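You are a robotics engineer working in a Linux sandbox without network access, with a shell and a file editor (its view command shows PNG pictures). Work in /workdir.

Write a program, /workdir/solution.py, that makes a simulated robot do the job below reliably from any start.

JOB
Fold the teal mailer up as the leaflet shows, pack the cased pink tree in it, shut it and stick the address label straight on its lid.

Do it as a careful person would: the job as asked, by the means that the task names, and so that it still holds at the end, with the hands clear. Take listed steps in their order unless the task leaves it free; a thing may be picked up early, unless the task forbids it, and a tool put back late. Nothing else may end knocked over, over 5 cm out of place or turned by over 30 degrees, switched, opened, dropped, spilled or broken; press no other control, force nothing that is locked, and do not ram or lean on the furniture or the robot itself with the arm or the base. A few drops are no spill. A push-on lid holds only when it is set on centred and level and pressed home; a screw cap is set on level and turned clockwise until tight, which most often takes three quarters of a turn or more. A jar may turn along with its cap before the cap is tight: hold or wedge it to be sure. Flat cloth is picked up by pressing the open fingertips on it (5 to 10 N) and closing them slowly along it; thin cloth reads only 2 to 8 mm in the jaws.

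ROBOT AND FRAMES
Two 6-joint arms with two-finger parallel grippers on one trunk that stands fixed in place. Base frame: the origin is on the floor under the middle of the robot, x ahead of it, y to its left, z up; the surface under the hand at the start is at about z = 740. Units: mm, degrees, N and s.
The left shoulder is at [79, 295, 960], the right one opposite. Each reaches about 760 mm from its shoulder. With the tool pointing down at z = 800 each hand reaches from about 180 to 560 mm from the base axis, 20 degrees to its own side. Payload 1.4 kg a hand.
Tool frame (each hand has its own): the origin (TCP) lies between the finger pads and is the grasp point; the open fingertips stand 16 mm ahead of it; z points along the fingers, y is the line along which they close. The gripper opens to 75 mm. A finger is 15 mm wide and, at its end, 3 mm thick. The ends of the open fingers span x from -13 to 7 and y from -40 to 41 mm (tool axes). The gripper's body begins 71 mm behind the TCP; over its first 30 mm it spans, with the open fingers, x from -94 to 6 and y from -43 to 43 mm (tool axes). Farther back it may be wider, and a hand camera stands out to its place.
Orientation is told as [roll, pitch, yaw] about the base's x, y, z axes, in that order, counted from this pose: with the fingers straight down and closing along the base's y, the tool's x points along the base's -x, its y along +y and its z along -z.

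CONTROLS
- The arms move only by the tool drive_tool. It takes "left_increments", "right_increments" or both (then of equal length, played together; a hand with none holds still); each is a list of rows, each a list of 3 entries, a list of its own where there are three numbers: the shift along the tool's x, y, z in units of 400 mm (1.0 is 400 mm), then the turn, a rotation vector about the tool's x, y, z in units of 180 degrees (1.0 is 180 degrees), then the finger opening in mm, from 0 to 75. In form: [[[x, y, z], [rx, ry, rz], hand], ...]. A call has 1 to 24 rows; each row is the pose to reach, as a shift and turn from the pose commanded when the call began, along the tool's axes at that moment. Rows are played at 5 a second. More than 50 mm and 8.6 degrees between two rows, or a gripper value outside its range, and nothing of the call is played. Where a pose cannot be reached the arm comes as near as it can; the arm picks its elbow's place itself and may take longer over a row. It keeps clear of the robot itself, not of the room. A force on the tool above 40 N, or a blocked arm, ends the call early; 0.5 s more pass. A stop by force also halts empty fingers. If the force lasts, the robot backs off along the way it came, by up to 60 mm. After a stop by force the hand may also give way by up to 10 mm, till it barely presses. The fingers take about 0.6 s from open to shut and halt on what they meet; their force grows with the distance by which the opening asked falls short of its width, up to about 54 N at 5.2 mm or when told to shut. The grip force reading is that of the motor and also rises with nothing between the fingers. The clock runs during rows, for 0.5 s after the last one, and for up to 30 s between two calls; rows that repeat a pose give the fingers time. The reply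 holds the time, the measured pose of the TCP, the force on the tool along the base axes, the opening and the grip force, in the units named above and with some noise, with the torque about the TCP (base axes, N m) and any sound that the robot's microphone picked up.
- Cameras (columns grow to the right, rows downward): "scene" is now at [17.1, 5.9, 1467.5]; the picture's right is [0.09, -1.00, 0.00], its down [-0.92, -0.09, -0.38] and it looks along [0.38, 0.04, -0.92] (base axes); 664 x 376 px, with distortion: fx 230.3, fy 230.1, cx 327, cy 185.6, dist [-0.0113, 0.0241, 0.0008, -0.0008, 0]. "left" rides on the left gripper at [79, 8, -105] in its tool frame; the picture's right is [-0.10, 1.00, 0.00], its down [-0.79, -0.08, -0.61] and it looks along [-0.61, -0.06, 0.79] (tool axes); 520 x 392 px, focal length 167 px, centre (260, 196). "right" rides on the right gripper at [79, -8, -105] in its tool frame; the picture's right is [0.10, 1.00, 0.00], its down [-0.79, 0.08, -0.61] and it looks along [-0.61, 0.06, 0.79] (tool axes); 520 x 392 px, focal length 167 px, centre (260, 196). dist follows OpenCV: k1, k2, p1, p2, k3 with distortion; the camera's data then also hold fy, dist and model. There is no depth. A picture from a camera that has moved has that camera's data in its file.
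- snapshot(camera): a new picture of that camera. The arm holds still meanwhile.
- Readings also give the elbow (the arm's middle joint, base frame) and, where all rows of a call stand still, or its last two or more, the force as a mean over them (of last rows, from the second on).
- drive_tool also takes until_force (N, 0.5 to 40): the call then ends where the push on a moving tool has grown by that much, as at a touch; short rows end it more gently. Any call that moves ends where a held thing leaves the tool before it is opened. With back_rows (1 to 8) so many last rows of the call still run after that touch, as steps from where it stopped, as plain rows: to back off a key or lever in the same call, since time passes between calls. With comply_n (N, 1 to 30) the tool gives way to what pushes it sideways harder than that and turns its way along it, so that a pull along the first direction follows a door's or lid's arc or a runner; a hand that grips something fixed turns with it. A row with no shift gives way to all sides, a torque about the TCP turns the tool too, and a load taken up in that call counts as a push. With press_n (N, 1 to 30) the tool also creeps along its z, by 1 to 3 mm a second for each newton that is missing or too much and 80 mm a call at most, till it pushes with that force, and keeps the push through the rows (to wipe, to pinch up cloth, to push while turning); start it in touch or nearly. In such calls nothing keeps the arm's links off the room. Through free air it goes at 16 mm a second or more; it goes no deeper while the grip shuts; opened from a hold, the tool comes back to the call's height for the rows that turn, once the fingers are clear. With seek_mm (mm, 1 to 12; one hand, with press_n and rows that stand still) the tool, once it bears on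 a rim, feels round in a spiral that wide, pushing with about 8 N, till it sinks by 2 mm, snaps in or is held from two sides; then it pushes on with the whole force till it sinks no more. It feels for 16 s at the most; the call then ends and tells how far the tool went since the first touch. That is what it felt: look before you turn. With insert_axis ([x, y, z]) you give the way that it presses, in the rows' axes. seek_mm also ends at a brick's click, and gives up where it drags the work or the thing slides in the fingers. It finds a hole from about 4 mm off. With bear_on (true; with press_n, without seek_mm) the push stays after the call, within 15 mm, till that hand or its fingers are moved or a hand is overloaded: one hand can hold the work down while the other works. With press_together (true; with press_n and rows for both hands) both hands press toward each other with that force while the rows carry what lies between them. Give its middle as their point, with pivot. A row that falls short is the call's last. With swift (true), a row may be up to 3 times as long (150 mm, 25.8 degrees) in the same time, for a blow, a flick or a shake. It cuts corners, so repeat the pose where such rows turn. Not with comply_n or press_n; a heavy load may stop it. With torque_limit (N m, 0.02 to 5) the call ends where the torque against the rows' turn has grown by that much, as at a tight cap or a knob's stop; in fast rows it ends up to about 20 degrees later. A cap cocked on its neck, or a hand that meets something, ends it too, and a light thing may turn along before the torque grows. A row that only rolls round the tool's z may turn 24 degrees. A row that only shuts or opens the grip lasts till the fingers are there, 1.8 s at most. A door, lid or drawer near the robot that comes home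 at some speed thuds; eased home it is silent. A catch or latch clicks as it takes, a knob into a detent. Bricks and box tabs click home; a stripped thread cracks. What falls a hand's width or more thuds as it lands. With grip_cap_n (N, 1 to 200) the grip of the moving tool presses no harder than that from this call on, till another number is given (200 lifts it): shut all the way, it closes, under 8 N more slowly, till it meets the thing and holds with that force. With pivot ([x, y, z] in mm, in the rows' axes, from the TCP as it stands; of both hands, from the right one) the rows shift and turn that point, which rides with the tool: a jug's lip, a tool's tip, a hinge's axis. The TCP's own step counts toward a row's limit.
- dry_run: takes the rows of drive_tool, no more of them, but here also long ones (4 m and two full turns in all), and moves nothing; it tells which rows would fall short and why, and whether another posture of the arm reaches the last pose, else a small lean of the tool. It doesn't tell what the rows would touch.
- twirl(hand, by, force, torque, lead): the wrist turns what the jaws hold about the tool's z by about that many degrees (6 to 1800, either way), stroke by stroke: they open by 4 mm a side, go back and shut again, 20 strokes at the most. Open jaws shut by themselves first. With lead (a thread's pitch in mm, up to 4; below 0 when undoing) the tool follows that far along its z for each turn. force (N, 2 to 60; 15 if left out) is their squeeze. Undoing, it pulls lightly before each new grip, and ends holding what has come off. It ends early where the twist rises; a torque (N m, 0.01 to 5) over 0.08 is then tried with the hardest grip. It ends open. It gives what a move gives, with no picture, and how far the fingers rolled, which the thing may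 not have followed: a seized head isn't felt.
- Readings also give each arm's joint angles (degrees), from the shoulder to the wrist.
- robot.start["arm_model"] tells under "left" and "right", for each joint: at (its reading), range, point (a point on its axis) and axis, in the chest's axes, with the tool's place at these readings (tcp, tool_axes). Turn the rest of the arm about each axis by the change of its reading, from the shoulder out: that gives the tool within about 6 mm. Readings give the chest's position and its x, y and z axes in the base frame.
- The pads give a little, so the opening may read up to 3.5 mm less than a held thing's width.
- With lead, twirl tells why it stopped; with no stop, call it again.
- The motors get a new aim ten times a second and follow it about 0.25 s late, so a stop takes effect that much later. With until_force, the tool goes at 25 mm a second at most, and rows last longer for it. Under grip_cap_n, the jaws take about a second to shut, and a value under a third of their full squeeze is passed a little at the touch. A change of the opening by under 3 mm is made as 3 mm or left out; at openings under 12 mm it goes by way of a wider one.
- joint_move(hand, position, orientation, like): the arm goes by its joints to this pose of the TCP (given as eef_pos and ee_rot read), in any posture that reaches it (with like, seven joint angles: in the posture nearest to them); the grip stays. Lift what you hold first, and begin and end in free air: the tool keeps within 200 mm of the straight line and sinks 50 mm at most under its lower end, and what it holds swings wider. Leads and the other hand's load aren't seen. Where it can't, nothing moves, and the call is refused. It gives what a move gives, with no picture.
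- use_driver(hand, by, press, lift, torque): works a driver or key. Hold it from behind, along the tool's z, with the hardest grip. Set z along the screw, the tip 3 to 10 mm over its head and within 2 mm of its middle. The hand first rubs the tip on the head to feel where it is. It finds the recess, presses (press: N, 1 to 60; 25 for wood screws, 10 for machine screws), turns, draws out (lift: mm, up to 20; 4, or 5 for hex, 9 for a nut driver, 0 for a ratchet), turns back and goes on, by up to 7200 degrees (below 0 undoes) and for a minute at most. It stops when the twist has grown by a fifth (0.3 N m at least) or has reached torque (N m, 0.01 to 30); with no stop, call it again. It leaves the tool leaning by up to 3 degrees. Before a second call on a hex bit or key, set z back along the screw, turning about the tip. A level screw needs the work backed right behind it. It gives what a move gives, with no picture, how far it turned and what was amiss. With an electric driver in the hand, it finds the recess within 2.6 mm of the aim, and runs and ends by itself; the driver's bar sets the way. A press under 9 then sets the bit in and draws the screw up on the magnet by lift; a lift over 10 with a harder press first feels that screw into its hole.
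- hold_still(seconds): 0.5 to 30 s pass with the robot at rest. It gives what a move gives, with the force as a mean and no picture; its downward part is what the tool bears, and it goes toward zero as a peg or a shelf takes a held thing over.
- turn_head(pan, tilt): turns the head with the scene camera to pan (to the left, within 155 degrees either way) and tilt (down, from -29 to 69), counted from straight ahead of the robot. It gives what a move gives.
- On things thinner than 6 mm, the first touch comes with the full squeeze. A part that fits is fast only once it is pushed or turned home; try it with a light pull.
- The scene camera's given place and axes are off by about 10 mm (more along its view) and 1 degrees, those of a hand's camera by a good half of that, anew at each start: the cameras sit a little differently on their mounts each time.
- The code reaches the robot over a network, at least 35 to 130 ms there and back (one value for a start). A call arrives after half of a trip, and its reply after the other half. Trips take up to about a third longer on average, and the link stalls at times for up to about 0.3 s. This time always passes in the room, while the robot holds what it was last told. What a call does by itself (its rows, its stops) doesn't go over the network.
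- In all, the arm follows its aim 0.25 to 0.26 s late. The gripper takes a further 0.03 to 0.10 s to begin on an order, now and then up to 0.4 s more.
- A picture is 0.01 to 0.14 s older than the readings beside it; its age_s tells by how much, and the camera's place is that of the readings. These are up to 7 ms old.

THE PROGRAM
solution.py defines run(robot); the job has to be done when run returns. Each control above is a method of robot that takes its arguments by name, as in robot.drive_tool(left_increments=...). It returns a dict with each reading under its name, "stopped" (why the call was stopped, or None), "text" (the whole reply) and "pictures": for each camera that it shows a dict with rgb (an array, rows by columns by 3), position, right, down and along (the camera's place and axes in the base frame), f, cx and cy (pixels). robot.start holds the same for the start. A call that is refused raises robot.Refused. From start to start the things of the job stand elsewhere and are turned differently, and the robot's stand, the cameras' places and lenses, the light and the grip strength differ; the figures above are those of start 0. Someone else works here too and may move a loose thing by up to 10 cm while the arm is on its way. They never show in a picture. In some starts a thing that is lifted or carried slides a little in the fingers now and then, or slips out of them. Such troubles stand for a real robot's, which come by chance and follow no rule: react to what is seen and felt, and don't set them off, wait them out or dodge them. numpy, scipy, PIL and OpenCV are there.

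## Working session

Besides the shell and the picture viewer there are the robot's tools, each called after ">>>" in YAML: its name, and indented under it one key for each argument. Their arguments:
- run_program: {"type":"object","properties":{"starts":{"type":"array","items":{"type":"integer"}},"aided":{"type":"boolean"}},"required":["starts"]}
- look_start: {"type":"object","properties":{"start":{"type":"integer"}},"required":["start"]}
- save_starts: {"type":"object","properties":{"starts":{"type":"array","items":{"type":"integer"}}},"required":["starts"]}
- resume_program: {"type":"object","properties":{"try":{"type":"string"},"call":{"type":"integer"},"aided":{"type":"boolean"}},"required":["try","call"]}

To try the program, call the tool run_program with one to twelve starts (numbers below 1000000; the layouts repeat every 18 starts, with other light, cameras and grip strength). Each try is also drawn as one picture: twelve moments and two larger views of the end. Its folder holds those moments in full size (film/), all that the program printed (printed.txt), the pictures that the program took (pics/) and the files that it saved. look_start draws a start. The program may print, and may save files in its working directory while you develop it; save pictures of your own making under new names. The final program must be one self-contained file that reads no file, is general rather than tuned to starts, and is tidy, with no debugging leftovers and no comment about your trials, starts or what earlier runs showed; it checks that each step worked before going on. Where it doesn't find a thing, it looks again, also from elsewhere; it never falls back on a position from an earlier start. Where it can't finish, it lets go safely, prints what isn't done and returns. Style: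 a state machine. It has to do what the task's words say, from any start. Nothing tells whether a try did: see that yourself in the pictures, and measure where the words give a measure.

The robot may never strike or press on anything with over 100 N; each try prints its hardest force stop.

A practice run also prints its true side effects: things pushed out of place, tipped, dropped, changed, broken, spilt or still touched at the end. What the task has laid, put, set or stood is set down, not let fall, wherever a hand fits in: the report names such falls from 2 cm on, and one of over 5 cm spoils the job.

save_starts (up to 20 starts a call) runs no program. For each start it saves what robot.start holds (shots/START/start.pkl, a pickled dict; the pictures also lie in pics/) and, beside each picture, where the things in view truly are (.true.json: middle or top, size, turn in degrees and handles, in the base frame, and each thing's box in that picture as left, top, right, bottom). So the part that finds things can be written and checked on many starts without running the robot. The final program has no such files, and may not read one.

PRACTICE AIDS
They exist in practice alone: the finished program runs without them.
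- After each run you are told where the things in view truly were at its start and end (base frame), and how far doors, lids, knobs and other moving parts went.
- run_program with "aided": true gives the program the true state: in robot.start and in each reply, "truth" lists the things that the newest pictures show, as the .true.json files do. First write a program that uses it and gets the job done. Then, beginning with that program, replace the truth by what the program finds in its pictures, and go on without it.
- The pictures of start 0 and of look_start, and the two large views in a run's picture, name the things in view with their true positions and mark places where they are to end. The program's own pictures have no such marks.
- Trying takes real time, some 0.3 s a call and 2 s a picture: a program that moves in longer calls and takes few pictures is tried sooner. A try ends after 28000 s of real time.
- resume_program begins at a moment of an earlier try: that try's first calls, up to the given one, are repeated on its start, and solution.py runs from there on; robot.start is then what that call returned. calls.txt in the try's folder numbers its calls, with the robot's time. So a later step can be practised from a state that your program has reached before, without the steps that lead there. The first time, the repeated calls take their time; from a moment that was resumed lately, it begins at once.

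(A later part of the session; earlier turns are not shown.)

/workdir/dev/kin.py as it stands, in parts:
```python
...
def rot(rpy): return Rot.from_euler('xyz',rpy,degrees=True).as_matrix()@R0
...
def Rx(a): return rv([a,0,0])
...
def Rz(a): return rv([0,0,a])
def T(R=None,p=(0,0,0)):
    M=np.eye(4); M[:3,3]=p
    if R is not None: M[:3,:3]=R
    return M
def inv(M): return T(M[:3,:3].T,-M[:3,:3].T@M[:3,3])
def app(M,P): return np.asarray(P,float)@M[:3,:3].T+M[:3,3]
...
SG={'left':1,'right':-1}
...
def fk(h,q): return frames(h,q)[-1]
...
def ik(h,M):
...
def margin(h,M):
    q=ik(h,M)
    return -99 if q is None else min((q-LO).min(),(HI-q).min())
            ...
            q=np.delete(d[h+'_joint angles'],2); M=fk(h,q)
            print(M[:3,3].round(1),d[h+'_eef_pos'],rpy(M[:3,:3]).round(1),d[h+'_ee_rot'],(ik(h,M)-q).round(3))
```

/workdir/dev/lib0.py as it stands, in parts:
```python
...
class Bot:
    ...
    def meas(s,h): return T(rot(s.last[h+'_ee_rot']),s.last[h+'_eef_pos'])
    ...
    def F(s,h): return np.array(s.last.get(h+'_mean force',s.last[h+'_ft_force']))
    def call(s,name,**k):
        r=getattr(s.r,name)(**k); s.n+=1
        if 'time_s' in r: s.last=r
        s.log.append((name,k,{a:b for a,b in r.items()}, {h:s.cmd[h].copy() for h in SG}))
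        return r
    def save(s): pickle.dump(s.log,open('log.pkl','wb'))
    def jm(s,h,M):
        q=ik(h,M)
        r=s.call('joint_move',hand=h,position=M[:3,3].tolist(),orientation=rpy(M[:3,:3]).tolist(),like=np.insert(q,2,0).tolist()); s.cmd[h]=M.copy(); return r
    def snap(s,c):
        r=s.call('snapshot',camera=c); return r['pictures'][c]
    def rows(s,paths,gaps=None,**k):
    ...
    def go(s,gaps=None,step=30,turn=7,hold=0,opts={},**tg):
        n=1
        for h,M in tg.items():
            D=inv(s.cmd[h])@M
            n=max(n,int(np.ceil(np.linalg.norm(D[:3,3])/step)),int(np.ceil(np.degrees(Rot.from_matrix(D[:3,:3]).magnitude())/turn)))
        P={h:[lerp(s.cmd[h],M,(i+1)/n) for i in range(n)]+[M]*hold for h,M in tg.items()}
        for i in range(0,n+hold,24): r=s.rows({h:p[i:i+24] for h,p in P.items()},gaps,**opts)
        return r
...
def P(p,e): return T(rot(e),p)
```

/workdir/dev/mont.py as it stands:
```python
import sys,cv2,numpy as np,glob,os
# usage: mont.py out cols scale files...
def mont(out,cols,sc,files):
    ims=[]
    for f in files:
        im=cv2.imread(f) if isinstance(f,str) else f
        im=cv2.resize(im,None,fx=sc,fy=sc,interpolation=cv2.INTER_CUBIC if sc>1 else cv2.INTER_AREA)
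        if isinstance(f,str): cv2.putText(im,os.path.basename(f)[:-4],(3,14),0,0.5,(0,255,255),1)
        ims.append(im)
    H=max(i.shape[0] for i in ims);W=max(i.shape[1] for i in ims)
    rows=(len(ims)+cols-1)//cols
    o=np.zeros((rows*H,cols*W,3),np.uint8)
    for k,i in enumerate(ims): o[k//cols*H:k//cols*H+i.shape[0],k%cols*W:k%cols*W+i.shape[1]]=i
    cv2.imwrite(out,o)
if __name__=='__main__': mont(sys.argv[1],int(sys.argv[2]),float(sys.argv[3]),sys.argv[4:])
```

View /workdir/w/a.png

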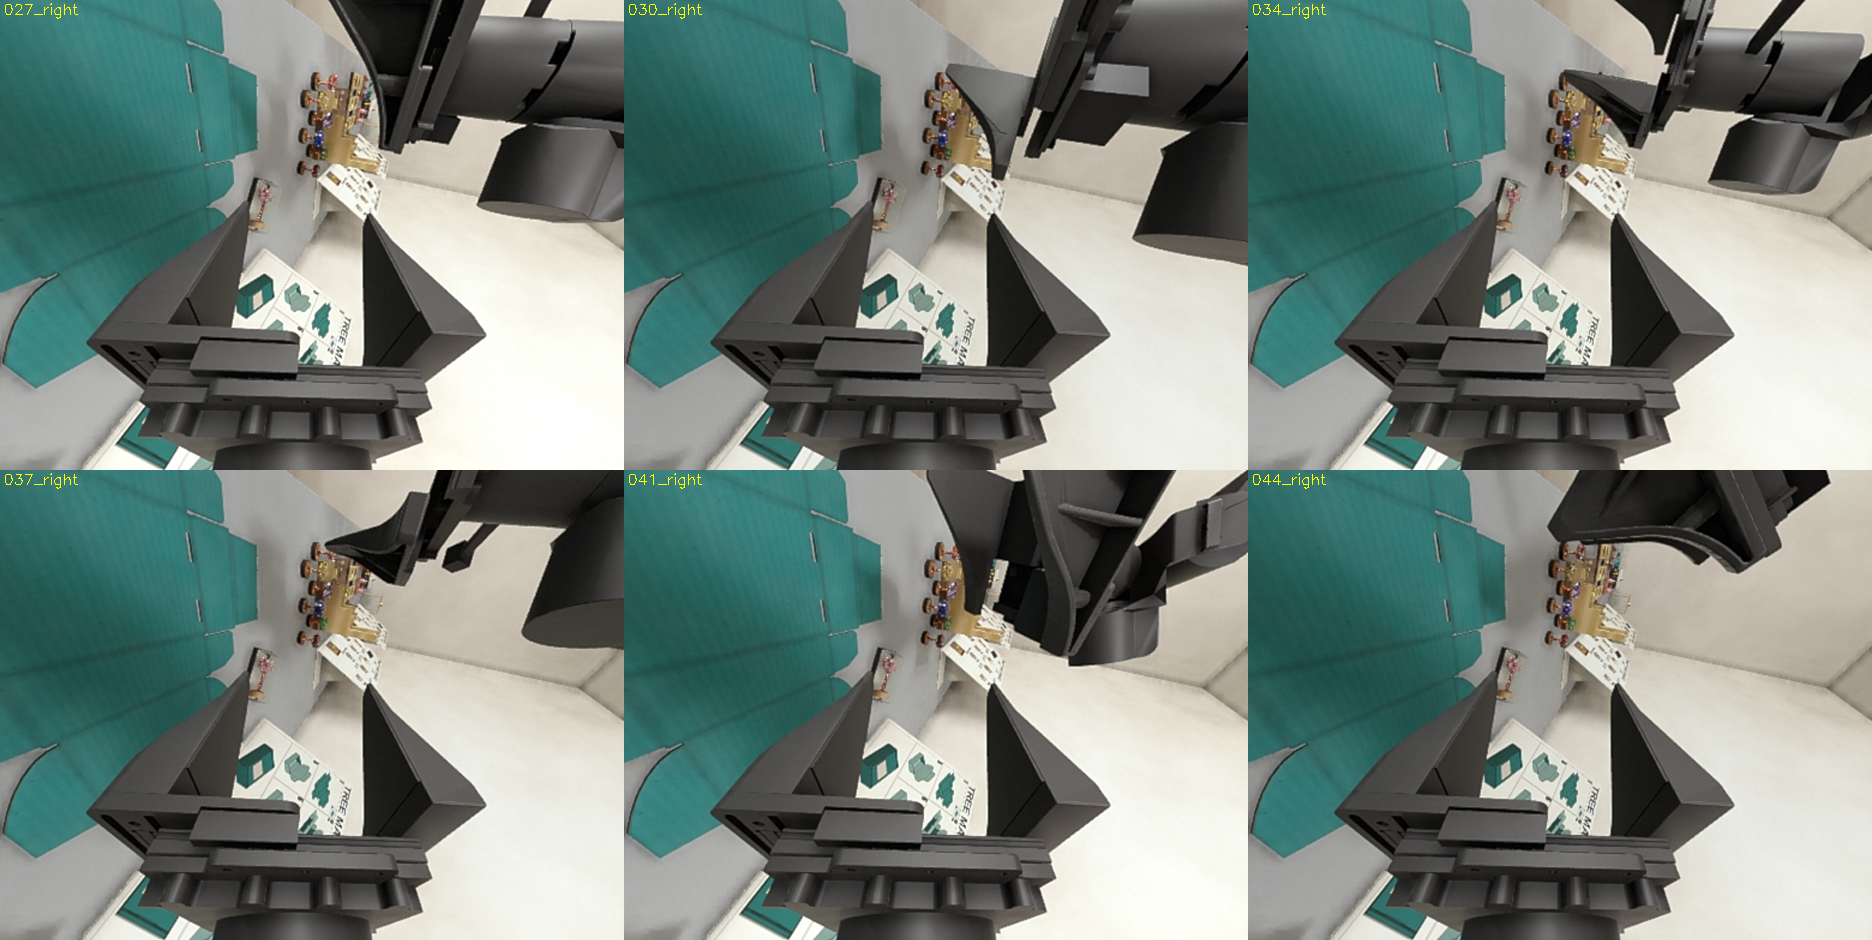

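View /workdir/w/b.png

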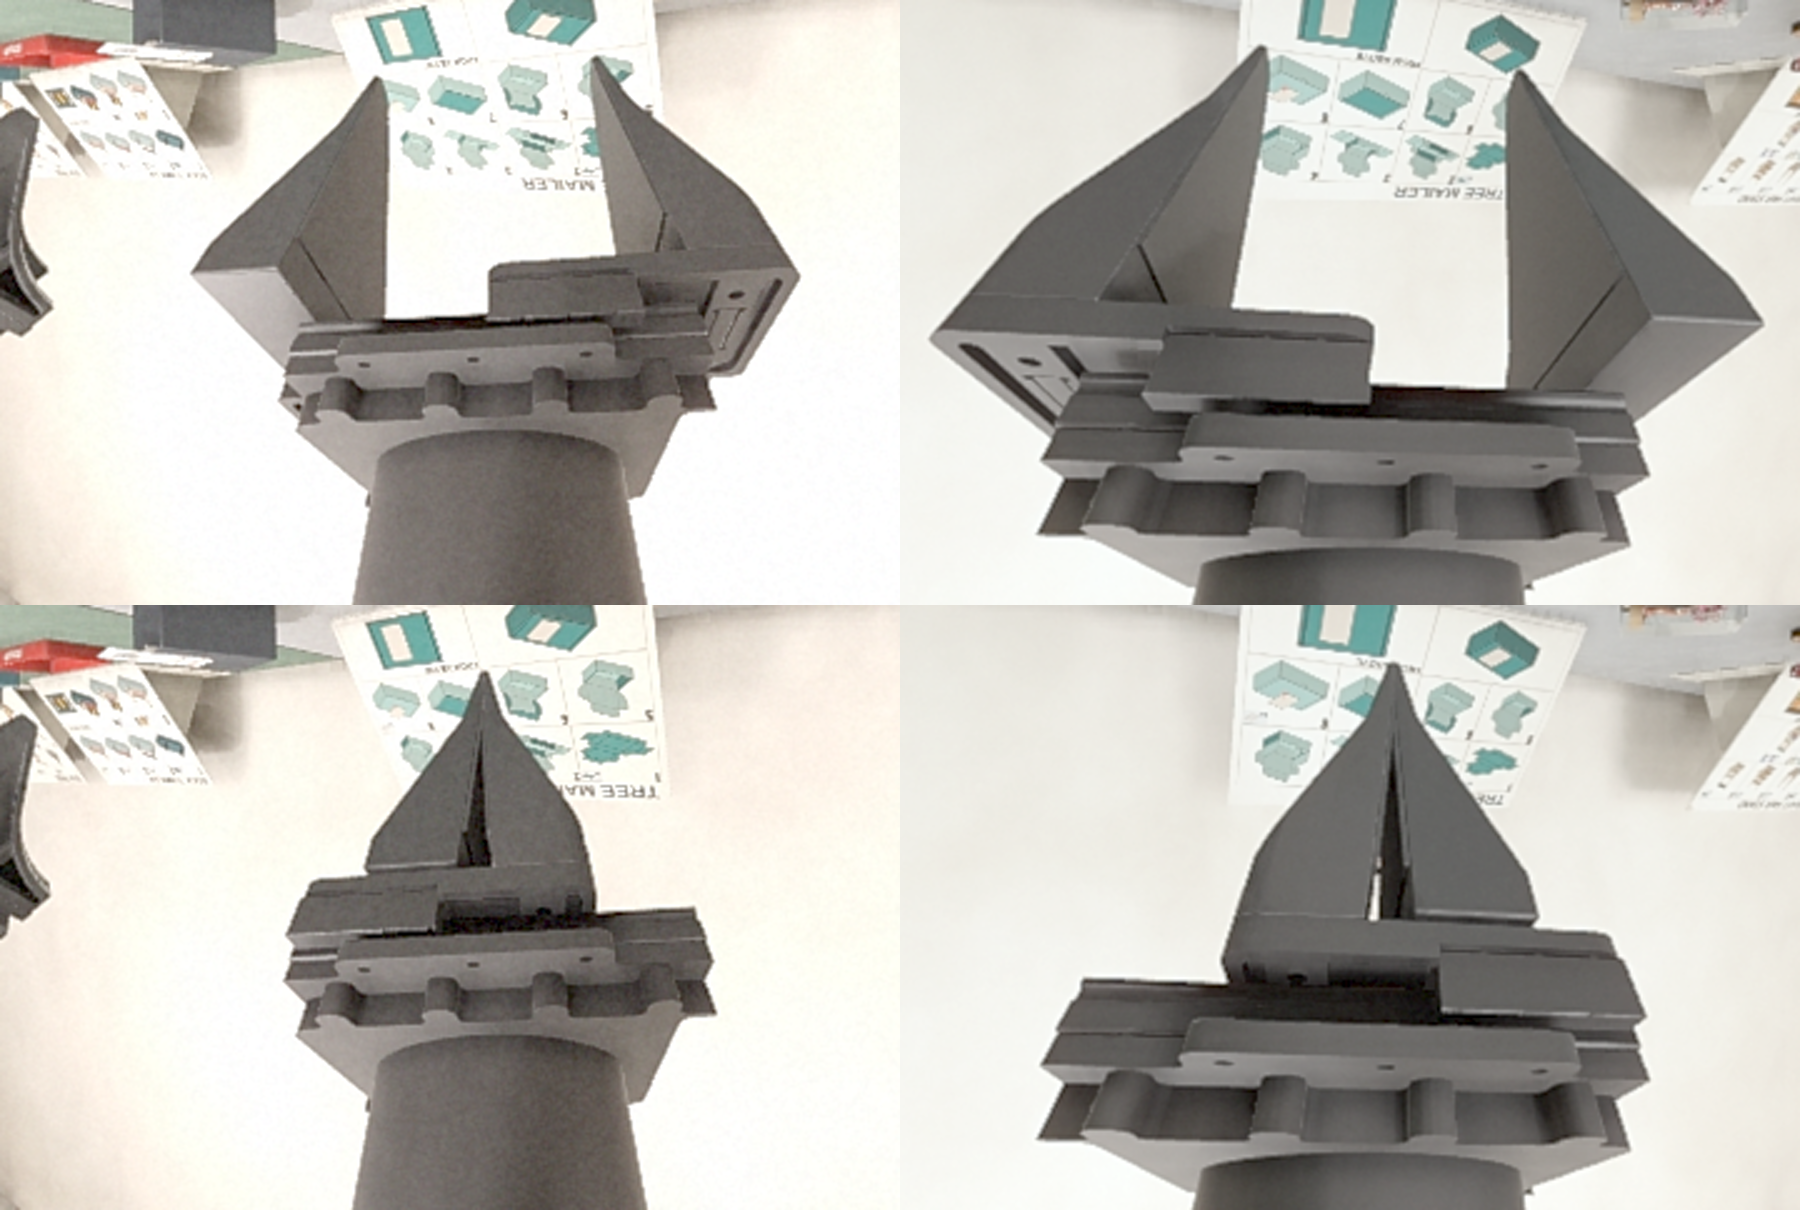

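```bash
cd /workdir; cat > /workdir/solution.py <<'EOF'
import sys; sys.path.insert(0,'/workdir/dev')
from lib0 import *
def run(robot):
    b=Bot(robot)
    def v(h,M):
        if margin(h,M)<0: print('no',ik(h,M)); return
        try: b.jm(h,M)
        except robot.Refused as e: print(e); return
        b.call('hold_still',seconds=.5)
    b.go(left=b.cmd['left'],right=b.cmd['right'],gaps=dict(left=0,right=0),hold=4)
    v('right',P([440,-60,960],[80,0,0]))
    for e,p in [([0,0,0],[350,70,900]),([0,0,-30],[360,70,900]),([0,0,30],[350,70,900]),([0,0,-75],[370,110,900]),([0,0,70],[360,70,900]),([-30,0,0],[350,60,920])]:
        v('left',P(p,e)); b.snap('right')
    b.snap('scene')
    b.save()
EOF
```

```text
(no output)
```

>>> run_program:
  starts: [8]

```text
start 8: the program ran to its end; ended at 19 s after 22 calls; force stops 0; side effects: none; picture: runs/006_start8/film.png
truly, at the start (base frame, mm): teal mailer middle [401.0, 14.0, 741.0], turned -96.0 degrees; cased pink tree middle [578.0, 191.0, 760.0], turned 142.0 degrees; teal mailer inside top [405.0, 14.0, 743.0], turned -96.0 degrees; address label middle [566.0, -280.0, 815.0], turned -73.0 degrees; orange carnelian tree middle [371.0, 485.0, 772.0], turned -90.0 degrees; yellow citrine tree middle [406.0, 425.0, 772.0], turned -90.0 degrees; purple amethyst tree middle [451.0, 485.0, 772.0], turned -90.0 degrees; blue sodalite tree middle [486.0, 425.0, 772.0], turned -90.0 degrees; stepped side middle [483.0, 551.0, 850.0], turned -90.0 degrees; stepped side middle [483.0, 599.0, 850.0], turned -90.0 degrees; slotted block middle [484.0, 575.0, 750.0], turned -90.0 degrees; green aventurine tree middle [536.0, 485.0, 772.0], turned -90.0 degrees; new roller middle [531.0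, -750.0, 766.0], turned -90.0 degrees; roller cradle middle [531.0, -745.0, 752.0], turned -90.0 degrees; red garnet tree middle [571.0, 425.0, 772.0], turned -90.0 degrees; teal mailer left inner wall middle [421.0, 195.0, 741.0], turned to 0.0 degrees (shut 90.0, open 0.0)
truly, at the end (base frame, mm): teal mailer middle [401.0, 14.0, 741.0], turned -96.0 degrees; cased pink tree middle [578.0, 191.0, 760.0], turned 142.0 degrees; teal mailer inside top [405.0, 14.0, 743.0], turned -96.0 degrees; address label middle [566.0, -280.0, 815.0], turned -73.0 degrees; teal mailer front wall middle [314.0, 24.0, 741.0], turned to 0.0 degrees (shut 90.0, open 0.0); teal mailer left front ear middle [327.0, 134.0, 741.0], turned to -0.0 degrees (shut 90.0, open 0.0); teal mailer left outer wall middle [414.0, 131.0, 741.0], turned to -0.0 degrees (shut 90.0, open 0.0); teal mailer left wall top middle [417.0, 163.0, 741.0], turned to 0.0 degrees (shut 90.0, open 0.0); teal mailer right back ear middle [475.0, -106.0, 741.0], turned to 0.0 degrees (shut 90.0, open 0.0); teal mailer right outer wall middle [388.0, -103.0, 741.0], turned to -0.0 degrees (shut 90.0, open 0.0); teal mailer back wall middle [489.0, 5.0, 741.0], turned to -0.0 degrees (shut 90.0, open 0.0); teal mailer left inner wall middle [421.0, 195.0, 741.0], turned to 0.0 degrees (shut 90.0, open 0.0); teal mailer right front ear middle [303.0, -87.0, 741.0], turned to -0.0 degrees (shut 90.0, open 0.0); teal mailer right wall top middle [385.0, -135.0, 741.0], turned to 0.0 degrees (shut 90.0, open 0.0); teal mailer left back ear middle [499.0, 115.0, 741.0], turned to 0.0 degrees (shut 90.0, open 0.0); teal mailer right inner wall middle [381.0, -166.0, 741.0], turned to 0.0 degrees (shut 90.0, open 0.0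)
truly, parts that move: teal mailer left inner wall turns from 90 (shut) to 0 (open) degrees: 0 at the start, 0 to 0 on the way, 0 at the end; teal mailer right back ear turns from 90 (shut) to 0 (open) degrees: 0 at the start, 0 to 0 on the way, 0 at the end; teal mailer right outer wall turns from 90 (shut) to 0 (open) degrees: -0 at the start, -0 to -0 on the way, -0 at the end; teal mailer back wall turns from 90 (shut) to 0 (open) degrees: -0 at the start, -0 to -0 on the way, -0 at the end; teal mailer right wall top turns from 90 (shut) to 0 (open) degrees: 0 at the start, 0 to 0 on the way, 0 at the end; teal mailer right inner wall turns from 90 (shut) to 0 (open) degrees: 0 at the start, 0 to 0 on the way, 0 at the end; teal mailer right lid wing turns from 90 (shut) to 0 (open) degrees: 0 at the start, 0 to 0 on the way, 0 at the end; teal mailer right front ear turns from 90 (shut) to 0 (open) degrees: -0 at the start, -0 to -0 on the way, -0 at the end
```

```bash
cd /workdir/runs/006_start8/pics; ls *.png | tr '\n' ' '; python3 - <<'EOF'
import cv2,glob,numpy as np,sys
sys.path.insert(0,'/workdir/dev')
from mont import mont
f=sorted(glob.glob('*right.png'))[1:]
ims=[cv2.imread(i)[0:260,180:520] for i in f]
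ims=[(255*(i/255.)**0.6).astype(np.uint8) for i in ims]
mont('/workdir/w/b.png',3,2,ims)
EOF
```

```text
000_left.png 000_right.png 000_scene.png 007_right.png 010_right.png 014_right.png 017_right.png 021_right.png 024_right.png 025_scene.png 
```

View /workdir/w/b.png

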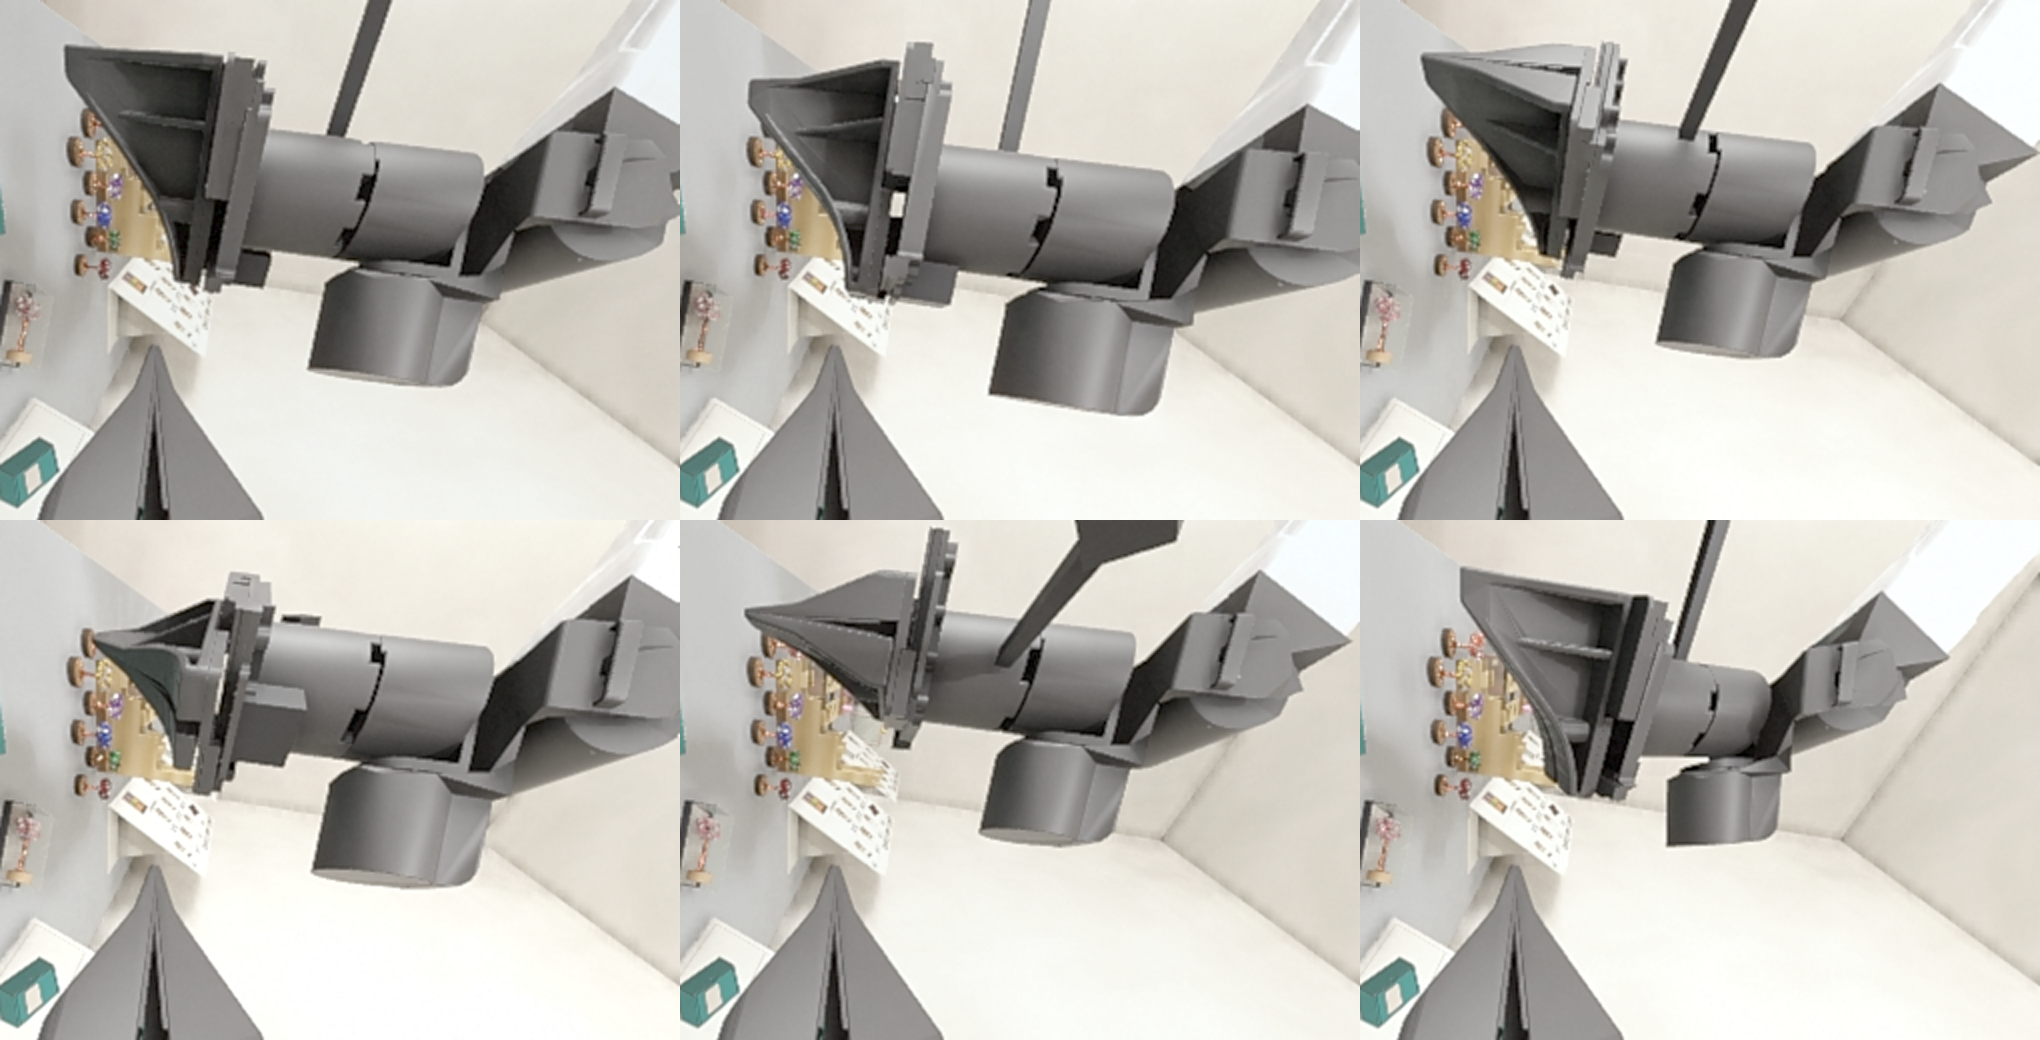

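```bash
cd /workdir/dev; cat > vis0.py <<'EOF'
import numpy as np,cv2,pickle
from kin import *
def cam(p): return T(np.c_[p['right'],p['down'],p['along']],p['position'])
def Kof(p): return np.array([[p['f'],0,p['cx']],[0,p.get('fy',p['f']),p['cy']],[0,0,1.]])
def proj(p,X,C=None):
    C=cam(p) if C is None else C
    Y=app(inv(C),X); u=Y[...,:2]/np.maximum(Y[...,2:],1e-3)
    if 'dist' in p:
        k1,k2,p1,p2,k3=p['dist']; x,y=u[...,0],u[...,1]; r=x*x+y*y; s=1+k1*r+k2*r*r+k3*r**3
        u=np.stack([x*s+2*p1*x*y+p2*(r+2*x*x),y*s+p1*(r+2*y*y)+2*p2*x*y],-1)
    return u*[p['f'],p.get('fy',p['f'])]+[p['cx'],p['cy']]
def rect(p,M,xr,yr,res,C=None):
    x=np.arange(xr[0],xr[1],res);y=np.arange(yr[1],yr[0],-res)
    X,Y=np.meshgrid(x,y); u=proj(p,app(M,np.stack([X,Y,0*X],-1)),C).astype(np.float32)
    return cv2.remap(np.ascontiguousarray(p['rgb'][...,::-1]),u[...,0],u[...,1],cv2.INTER_CUBIC)
def grid(im,xr,yr,res,step=10):
    im=im.copy()
    for x in range(int(np.ceil(xr[0]/step))*step,xr[1],step):
        c=int(round((x-xr[0])/res)); 
        if c<im.shape[1]: im[::2 if x%(5*step)==0 else 6,c]=(0,0,255)
        if x%(5*step)==0: cv2.putText(im,str(x),(c+2,12),0,.45,(0,255,255),1)
    for y in range(int(np.ceil(yr[0]/step))*step,yr[1],step):
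        c=int(round((yr[1]-y)/res))
        if c<im.shape[0]: im[c,::2 if y%(5*step)==0 else 6]=(0,0,255)
        if y%(5*step)==0: cv2.putText(im,str(y),(2,c-2),0,.45,(0,255,255),1)
    return im
def shots(run):
    "list of (call number, camera, picture, last readings, truth)"
    L=pickle.load(open(f'/workdir/runs/{run}/log.pkl','rb')); out=[]; last=None
    for i,(n,k,r,c) in enumerate(L):
        if 'time_s' in r: last=r
        for cn,p in r.get('pictures',{}).items(): out.append((i+1,cn,p,last,r.get('truth')))
    return out
def tool(r,h): return T(rot(r[h+'_ee_rot']),r[h+'_eef_pos'])
EOF
python3 - <<'EOF'
from vis0 import *
from mont import mont
S=shots('006_start8')
n,c,p,r,_=S[0]
xr=(-150,110);yr=(-260,40)
a=grid((255*(rect(p,tool(r,'left')@T(Rx(90)),xr,yr,.35)/255.)**.6).astype(np.uint8),xr,yr,.35)
n,c,p,r,_=S[4]
xr2=(-100,100)
b=grid((255*(rect(p,tool(r,'left')@T(Rz(90)@Rx(90),(6,0,0)),xr2,yr,.35)/255.)**.6).astype(np.uint8),xr2,yr,.35)
cv2.imwrite('../w/a.png',np.hstack([a,b]))
EOF
```

```text
(no output)
```

View /workdir/w/a.png

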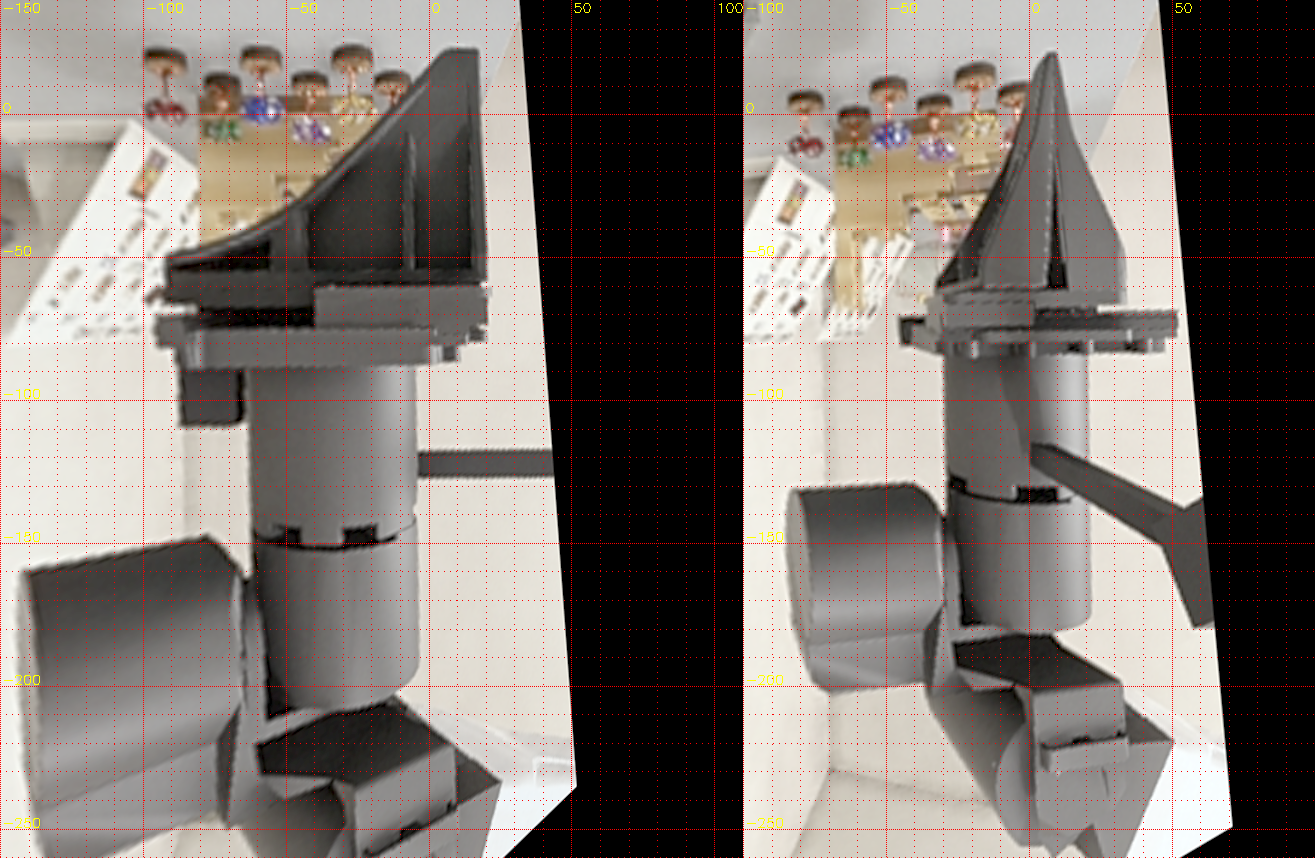

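```bash
cd /workdir; cat >> dev/lib0.py <<'EOF'
TIP=np.array([0,0,16.])
def TP(W,p,e,tip=TIP): return W@T(rot(e),p)@T(None,-np.asarray(tip,float))
def Wtruth(tr):
    m=[t for t in tr if t['name']=='teal mailer'][0]
    return T(Rz(m['yaw']+90),(m['centre'][0],m['centre'][1],740))
def angles(r):
    return {t['name'][12:].replace('right','R').replace('left','L'):t['now'] for t in r.get('truth',[]) if 'now' in t and abs(t['now'])>0.4}
def mail(r):
    return [(t['centre'],t['yaw'],t['tilt']) for t in r.get('truth',[]) if t['name']=='teal mailer']
def tipw(b,W,h,tip=TIP): return app(inv(W)@b.meas(h),tip)
EOF
cat > /workdir/solution.py <<'EOF'
import sys; sys.path.insert(0,'/workdir/dev')
from lib0 import *
def run(robot):
    b=Bot(robot); W=Wtruth(robot.start['truth'])
    def st(tag,h='right'):
        r=b.log[-1][2]; print(b.n,tag,'tip',tipw(b,W,h),'cmd',app(inv(W)@b.cmd[h],TIP),'F',b.F(h),angles(r),mail(r))
    b.go(left=b.cmd['left'],right=b.cmd['right'],gaps=dict(left=0,right=0),hold=3)
    eL=[-25,-15,0]; eR=[20,-10,0]
    b.jm('left',TP(W,[0,30,60],eL)); b.jm('right',TP(W,[0,-230,60],eR))
    b.snap('left'); b.snap('right')
    for z in (20,10,5,0,-5,-10,-15):
        b.go(left=TP(W,[0,30,z],eL),right=TP(W,[0,-230,max(z,-10)],eR),hold=3); st('L','left'); st('R')
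    b.snap('left'); b.snap('right')
    b.save()
EOF
```

```text
(no output)
```

>>> run_program:
  starts: [8]
  aided: true

```text
start 8: the program ran to its end; ended at 15 s after 14 calls; force stops 0; side effects: post box is still touched; picture: runs/007_start8/film.png
truly, at the start (base frame, mm): teal mailer middle [401.0, 14.0, 741.0], turned -96.0 degrees; cased pink tree middle [578.0, 191.0, 760.0], turned 142.0 degrees; teal mailer inside top [405.0, 14.0, 743.0], turned -96.0 degrees; address label middle [566.0, -280.0, 815.0], turned -73.0 degrees; orange carnelian tree middle [371.0, 485.0, 772.0], turned -90.0 degrees; yellow citrine tree middle [406.0, 425.0, 772.0], turned -90.0 degrees; purple amethyst tree middle [451.0, 485.0, 772.0], turned -90.0 degrees; blue sodalite tree middle [486.0, 425.0, 772.0], turned -90.0 degrees; stepped side middle [483.0, 551.0, 850.0], turned -90.0 degrees; stepped side middle [483.0, 599.0, 850.0], turned -90.0 degrees; slotted block middle [484.0, 575.0, 750.0], turned -90.0 degrees; green aventurine tree middle [536.0, 485.0, 772.0], turned -90.0 degrees; new roller middle [531.0, -750.0, 766.0], turned -90.0 degrees; roller cradle middle [531.0, -745.0, 752.0], turned -90.0 degrees; red garnet tree middle [571.0, 425.0, 772.0], turned -90.0 degrees; teal mailer left inner wall middle [421.0, 195.0, 741.0], turned to 0.0 degrees (shut 90.0, open 0.0)
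truly, at the end (base frame, mm): teal mailer middle [403.0, 12.0, 741.0], turned -96.0 degrees; cased pink tree middle [578.0, 191.0, 760.0], turned 142.0 degrees; teal mailer inside top [407.0, 11.0, 743.0], turned -96.0 degrees; address label middle [566.0, -280.0, 815.0], turned -73.0 degrees; teal mailer right inner wall middle [383.0, -169.0, 742.0], turned to -0.0 degrees (shut 90.0, open 0.0); teal mailer left outer wall middle [415.0, 129.0, 742.0], turned to 0.0 degrees (shut 90.0, open 0.0); teal mailer right wall top middle [387.0, -137.0, 742.0], turned to -0.0 degrees (shut 90.0, open 0.0); teal mailer front wall middle [316.0, 21.0, 742.0], turned to 0.0 degrees (shut 90.0, open 0.0); teal mailer back wall middle [490.0, 2.0, 742.0], turned to 0.0 degrees (shut 90.0, open 0.0); teal mailer left front ear middle [329.0, 131.0, 742.0], turned to 0.0 degrees (shut 90.0, open 0.0); teal mailer left wall top middle [419.0, 161.0, 742.0], turned to -0.0 degrees (shut 90.0, open 0.0); teal mailer right outer wall middle [390.0, -105.0, 742.0], turned to 0.0 degrees (shut 90.0, open 0.0); teal mailer left back ear middle [501.0, 113.0, 742.0], turned to 0.0 degrees (shut 90.0, open 0.0); teal mailer left inner wall middle [422.0, 192.0, 742.0], turned to -0.0 degrees (shut 90.0, open 0.0); teal mailer right front ear middle [305.0, -89.0, 742.0], turned to 0.0 degrees (shut 90.0, open 0.0); teal mailer right back ear middle [477.0, -108.0, 742.0], turned to 0.0 degrees (shut 90.0, open 0.0)
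truly, parts that move: teal mailer left inner wall turns from 90 (shut) to 0 (open) degrees: 0 at the start, 0 to 0 on the way, -0 at the end; teal mailer left outer wall turns from 90 (shut) to 0 (open) degrees: -0 at the start, -0 to -0 on the way, 0 at the end; teal mailer front wall turns from 90 (shut) to 0 (open) degrees: 0 at the start, 0 to 0 on the way, 0 at the end; teal mailer back wall turns from 90 (shut) to 0 (open) degrees: -0 at the start, -0 to -0 on the way, 0 at the end; teal mailer left front ear turns from 90 (shut) to 0 (open) degrees: -0 at the start, -0 to -0 on the way, 0 at the end; teal mailer left wall top turns from 90 (shut) to 0 (open) degrees: 0 at the start, 0 to 0 on the way, -0 at the end; teal mailer left back ear turns from 90 (shut) to 0 (open) degrees: 0 at the start, 0 to 0 on the way, 0 at the end; teal mailer right outer wall turns from 90 (shut) to 0 (open) degrees: -0 at the start, -0 to -0 on the way, 0 at the end
6 L tip [ 1.4 28.  23. ] cmd [-0. 30. 20.] F [-0.9 -0.1  1.2] {} [([401.0, 14.0, 741.0], -96.0, 0)]
6 R tip [   1.1 -228.5   22.1] cmd [  -0. -230.   20.] F [ 0.6 -0.1  1.2] {} [([401.0, 14.0, 741.0], -96.0, 0)]
7 L tip [ 0.1 28.6 12.5] cmd [-0. 30. 10.] F [0.3 0.2 0.7] {} [([401.0, 14.0, 741.0], -96.0, 0)]
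7 R tip [   0.3 -229.    11.7] cmd [  -0. -230.   10.] F [ 0.  -0.3  1.3] {} [([401.0, 14.0, 741.0], -96.0, 0)]
8 L tip [ 0.7 28.5  8.8] cmd [-0. 30.  5.] F [ 0.2 -0.3  1. ] {} [([401.0, 14.0, 741.0], -96.0, 0)]
8 R tip [   0.6 -229.2    6.1] cmd [  -0. -230.    5.] F [ 0.1 -0.1  1.4] {} [([401.0, 14.0, 741.0], -96.0, 0)]
9 L tip [ 0.6 28.5  2.8] cmd [-0. 30.  0.] F [-0.9  0.6  1.3] {} [([401.0, 14.0, 741.0], -96.0, 0)]
9 R tip [   0.3 -229.5    1.4] cmd [  -0. -230.   -0.] F [-0.4  0.   1. ] {} [([401.0, 14.0, 741.0], -96.0, 0)]
10 L tip [ 0.6 28.3  2.6] cmd [-0. 30. -5.] F [-0.7  0.4  4.1] {} [([401.0, 14.0, 741.0], -96.0, 0)]
10 R tip [   1.1 -229.1    0.5] cmd [  -0. -230.   -5.] F [-1.1 -0.6  5. ] {} [([401.0, 14.0, 741.0], -96.0, 0)]
11 L tip [ 1.7 26.9  2.2] cmd [ -0.  30. -10.] F [-2.9  2.   6.4] {} [([402.0, 13.0, 741.0], -96.0, 0)]
11 R tip [   0.9 -228.9    0.2] cmd [  -0. -230.  -10.] F [-2.5 -1.   8.4] {} [([402.0, 13.0, 741.0], -96.0, 0)]
12 L tip [ 2.4 24.8  1.7] cmd [ -0.  30. -15.] F [-2.2  2.2  8.4] {} [([403.0, 12.0, 741.0], -96.0, 0)]
12 R tip [   0.9 -228.9    0.2] cmd [  -0. -230.  -10.] F [-2.2 -1.2  7.8] {} [([403.0, 12.0, 741.0], -96.0, 0)]
```

```bash
cd /workdir/dev; cat >> kin.py <<'EOF'
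def jac(h,q,tip=(0,0,0)):
    "6x6: metres and radians of the point per radian"
    M=fk(h,q); p=app(M,tip); J=np.zeros((6,6))
    for i in range(6):
        d=np.zeros(6); d[i]=1e-3; N=fk(h,q+d)
        J[:3,i]=(app(N,tip)-p)/1000/np.radians(1e-3); J[3:,i]=Rot.from_matrix(N[:3,:3]@M[:3,:3].T).as_rotvec()/np.radians(1e-3)
    return J
EOF
python3 - <<'EOF'
from lib0 import *
L=pickle.load(open('../runs/007_start8/log.pkl','rb'))
np.set_printoptions(precision=2)
for h in SG:
  for i in range(5,11):
    r=L[i][2]; c=L[i+1][3][h]
    M=T(rot(r[h+'_ee_rot']),r[h+'_eef_pos']); q=ik(h,M); dq=ik(h,c)-q
    tau=-jac(h,q).T@np.r_[r[h+'_mean force'],r[h+'_wrist_torque']]
    print(h,dq,tau,(tau/np.radians(dq)).round())
EOF
```

```text
left [-0.21  0.32  0.22 -0.12 -0.08 -0.06] [-0.25  0.35 -0.   -0.11  0.16 -0.02] [  70.   62.   -1.   52. -114.   23.]
left [-0.22  0.43 -0.08 -0.05 -0.15 -0.07] [ 0.16  0.27  0.19  0.03 -0.01 -0.01] [ -41.   35. -126.  -36.    5.    4.]
left [-0.18  0.59 -0.02 -0.15 -0.07 -0.03] [-0.07  0.47  0.36  0.12  0.09 -0.04] [   21.    46. -1111.   -46.   -70.    71.]
left [-0.21  0.41  0.06 -0.17 -0.14 -0.06] [-0.    0.28 -0.16 -0.2   0.08 -0.04] [   1.   39. -149.   69.  -32.   33.]
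left [-0.13  1.2  -0.11 -0.58  0.09 -0.1 ] [-0.04  1.44  0.58 -0.01  0.25 -0.06] [  16.   69. -298.    1.  152.   34.]
left [-0.13  1.79  0.01 -0.96  0.4  -0.12] [-0.07  1.79 -0.01 -0.5   0.42 -0.07] [ 31.  57. -89.  30.  60.  32.]
right [-0.09  0.28  0.12 -0.09  0.22 -0.2 ] [ 0.05  0.45  0.46  0.14  0.04 -0.  ] [-33.  92. 215. -90.  10.   1.]
right [-0.01  0.22  0.09 -0.22  0.27 -0.13] [ 0.11  0.36  0.2  -0.    0.04 -0.03] [-645.   95.  126.    1.    9.   12.]
right [ 0.02  0.15  0.01  0.02  0.26 -0.1 ] [ 0.05  0.43  0.26  0.02  0.08 -0.03] [ 156.  168. 1059.   60.   18.   20.]
right [ 0.04  0.13  0.19 -0.36  0.2  -0.08] [-0.01  0.22 -0.02 -0.09  0.06 -0.03] [-21.  95.  -5.  14.  19.  24.]
right [ 0.03  0.9   0.25 -0.97  0.26 -0.09] [ 0.07  1.24  0.33 -0.22  0.2  -0.03] [155.  79.  77.  13.  45.  20.]
right [ 0.16  1.7   0.34 -1.92  0.58 -0.08] [ 0.08  1.97  0.28 -0.52  0.34 -0.06] [30. 66. 46. 15. 34. 44.]
```

```bash
cd /workdir; cat > /workdir/solution.py <<'EOF'
import sys; sys.path.insert(0,'/workdir/dev')
from lib0 import *
def run(robot):
    b=Bot(robot); W=Wtruth(robot.start['truth'])
    def st(tag,h='right'):
        r=b.log[-1][2]; print(b.n,tag,'tip',tipw(b,W,h),'cmd',app(inv(W)@b.cmd[h],TIP),'F',b.F(h),angles(r),mail(r))
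    b.go(left=b.cmd['left'],right=b.cmd['right'],gaps=dict(left=0,right=0),hold=3)
    eL=[-25,-15,0]; eR=[20,-10,0]
    b.jm('left',TP(W,[0,30,60],eL)); b.jm('right',TP(W,[0,-230,60],eR))
    b.snap('right')
    b.go(left=TP(W,[0,30,5],eL),right=TP(W,[0,-230,5],eR),hold=1)
    b.go(left=TP(W,[0,32,-15],eL),right=TP(W,[0,-230,-2],eR),hold=2); st('R')
    for y,z in [(-220,-2),(-214,-2),(-210,-2),(-206,-2),(-202,-2),(-202,2),(-202,6),(-202,12),(-200,20)]:
        b.go(right=TP(W,[0,y,z],eR),hold=2); st('R')
    b.snap('left'); b.snap('right')
    for y,z in [(-190,25),(-175,40),(-160,45),(-190,20),(-230,20)]:
        b.go(right=TP(W,[0,y,z],eR),hold=2,step=8); st('R')
    b.snap('right')
    b.save()
EOF
```

```text
(no output)
```

>>> run_program:
  starts: [8]
  aided: true

```text
start 8: the program ran to its end; ended at 26 s after 23 calls; force stops 0; side effects: post box is still touched; picture: runs/008_start8/film.png
truly, at the start (base frame, mm): teal mailer middle [401.0, 14.0, 741.0], turned -96.0 degrees; cased pink tree middle [578.0, 191.0, 760.0], turned 142.0 degrees; teal mailer inside top [405.0, 14.0, 743.0], turned -96.0 degrees; address label middle [566.0, -280.0, 815.0], turned -73.0 degrees; orange carnelian tree middle [371.0, 485.0, 772.0], turned -90.0 degrees; yellow citrine tree middle [406.0, 425.0, 772.0], turned -90.0 degrees; purple amethyst tree middle [451.0, 485.0, 772.0], turned -90.0 degrees; blue sodalite tree middle [486.0, 425.0, 772.0], turned -90.0 degrees; stepped side middle [483.0, 551.0, 850.0], turned -90.0 degrees; stepped side middle [483.0, 599.0, 850.0], turned -90.0 degrees; slotted block middle [484.0, 575.0, 750.0], turned -90.0 degrees; green aventurine tree middle [536.0, 485.0, 772.0], turned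 -90.0 degrees; new roller middle [531.0, -750.0, 766.0], turned -90.0 degrees; roller cradle middle [531.0, -745.0, 752.0], turned -90.0 degrees; red garnet tree middle [571.0, 425.0, 772.0], turned -90.0 degrees; teal mailer left inner wall middle [421.0, 195.0, 741.0], turned to 0.0 degrees (shut 90.0, open 0.0)
truly, at the end (base frame, mm): teal mailer middle [403.0, 12.0, 741.0], turned -96.0 degrees; cased pink tree middle [578.0, 191.0, 760.0], turned 142.0 degrees; teal mailer inside top [407.0, 12.0, 743.0], turned -96.0 degrees; address label middle [566.0, -280.0, 815.0], turned -73.0 degrees; teal mailer right inner wall middle [383.0, -169.0, 742.0], turned to -0.0 degrees (shut 90.0, open 0.0); teal mailer left outer wall middle [416.0, 129.0, 742.0], turned to 0.0 degrees (shut 90.0, open 0.0); teal mailer right wall top middle [387.0, -137.0, 742.0], turned to -0.0 degrees (shut 90.0, open 0.0); teal mailer front wall middle [316.0, 21.0, 742.0], turned to 0.0 degrees (shut 90.0, open 0.0); teal mailer back wall middle [491.0, 2.0, 741.0], turned to -0.0 degrees (shut 90.0, open 0.0); teal mailer left front ear middle [329.0, 132.0, 742.0], turned to 0.0 degrees (shut 90.0, open 0.0); teal mailer left wall top middle [419.0, 161.0, 742.0], turned to -0.0 degrees (shut 90.0, open 0.0); teal mailer left back ear middle [501.0, 113.0, 742.0], turned to 0.0 degrees (shut 90.0, open 0.0); teal mailer right outer wall middle [390.0, -105.0, 742.0], turned to 0.0 degrees (shut 90.0, open 0.0); teal mailer left inner wall middle [423.0, 193.0, 742.0], turned to -0.0 degrees (shut 90.0, open 0.0); teal mailer right front ear middle [305.0, -89.0, 742.0], turned to 0.0 degrees (shut 90.0, open 0.0); teal mailer right back ear middle [477.0, -108.0, 742.0], turned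 to 0.0 degrees (shut 90.0, open 0.0)
truly, parts that move: teal mailer left inner wall turns from 90 (shut) to 0 (open) degrees: 0 at the start, 0 to 0 on the way, -0 at the end; teal mailer left outer wall turns from 90 (shut) to 0 (open) degrees: -0 at the start, -0 to -0 on the way, 0 at the end; teal mailer front wall turns from 90 (shut) to 0 (open) degrees: 0 at the start, 0 to 0 on the way, 0 at the end; teal mailer back wall turns from 90 (shut) to 0 (open) degrees: -0 at the start, -0 to -0 on the way, -0 at the end; teal mailer left front ear turns from 90 (shut) to 0 (open) degrees: -0 at the start, -0 to -0 on the way, 0 at the end; teal mailer left wall top turns from 90 (shut) to 0 (open) degrees: 0 at the start, 0 to 0 on the way, -0 at the end; teal mailer left back ear turns from 90 (shut) to 0 (open) degrees: 0 at the start, 0 to 0 on the way, 0 at the end; teal mailer right outer wall turns from 90 (shut) to 0 (open) degrees: -0 at the start, -0 to -0 on the way, 0 at the end
6 R tip [   0.4 -228.9    0.6] cmd [  -0. -230.   -2.] F [-0.3 -0.7  3.2] {} [([403.0, 12.0, 741.0], -96.0, 0)]
7 R tip [   0.2 -227.5    0.4] cmd [  -0. -220.   -2.] F [-2.1 -4.   4.7] {} [([403.0, 12.0, 741.0], -96.0, 0)]
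8 R tip [   0.4 -226.9    0.5] cmd [  -0. -214.   -2.] F [-1.2 -6.5  6.7] {} [([403.0, 12.0, 741.0], -96.0, 0)]
9 R tip [   0.  -214.2    0.7] cmd [  -0. -210.   -2.] F [-2.5 -2.9  4.4] {} [([403.0, 12.0, 741.0], -96.0, 0)]
10 R tip [   1.  -210.1    1.3] cmd [  -0. -206.   -2.] F [-2.  -1.1  1.8] {} [([403.0, 12.0, 741.0], -96.0, 0)]
11 R tip [   1.4 -209.6    0.7] cmd [  -0. -202.   -2.] F [-3.6 -3.7  5.4] {} [([403.0, 12.0, 741.0], -96.0, 0)]
12 R tip [   0.9 -209.6    1. ] cmd [  -0. -202.    2.] F [-0.9 -2.7 -0.2] {} [([403.0, 12.0, 741.0], -96.0, 0)]
13 R tip [  -1.5 -209.8    1.6] cmd [  -0. -202.    6.] F [-0.6 -2.1 -1.6] {} [([403.0, 12.0, 741.0], -96.0, 0)]
14 R tip [  -0.1 -206.3    9.3] cmd [  -0. -202.   12.] F [ 1.2 -0.4 -2.4] {} [([403.0, 12.0, 741.0], -96.0, 0)]
15 R tip [  -1.1 -202.7   17.1] cmd [  -0. -200.   20.] F [ 0.8 -0.2 -2.4] {} [([403.0, 12.0, 741.0], -96.0, 0)]
18 R tip [  -1.2 -191.    22. ] cmd [  -0. -190.   25.] F [-0.1 -0.4 -1.5] {} [([403.0, 12.0, 741.0], -96.0, 0)]
19 R tip [  -1.6 -175.6   36.8] cmd [  -0. -175.   40.] F [ 0.2 -0.4 -1.3] {} [([403.0, 12.0, 741.0], -96.0, 0)]
20 R tip [  -1.1 -160.1   42.8] cmd [  -0. -160.   45.] F [-1.4 -0.7 -0.9] {} [([403.0, 12.0, 741.0], -96.0, 0)]
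21 R tip [   0.8 -189.7   21.4] cmd [  -0. -190.   20.] F [0.5 0.7 0.7] {} [([403.0, 12.0, 741.0], -96.0, 0)]
22 R tip [   0.9 -230.    18.7] cmd [  -0. -230.   20.] F [ 1.8  0.6 -0.7] {} [([403.0, 12.0, 741.0], -96.0, 0)]
```

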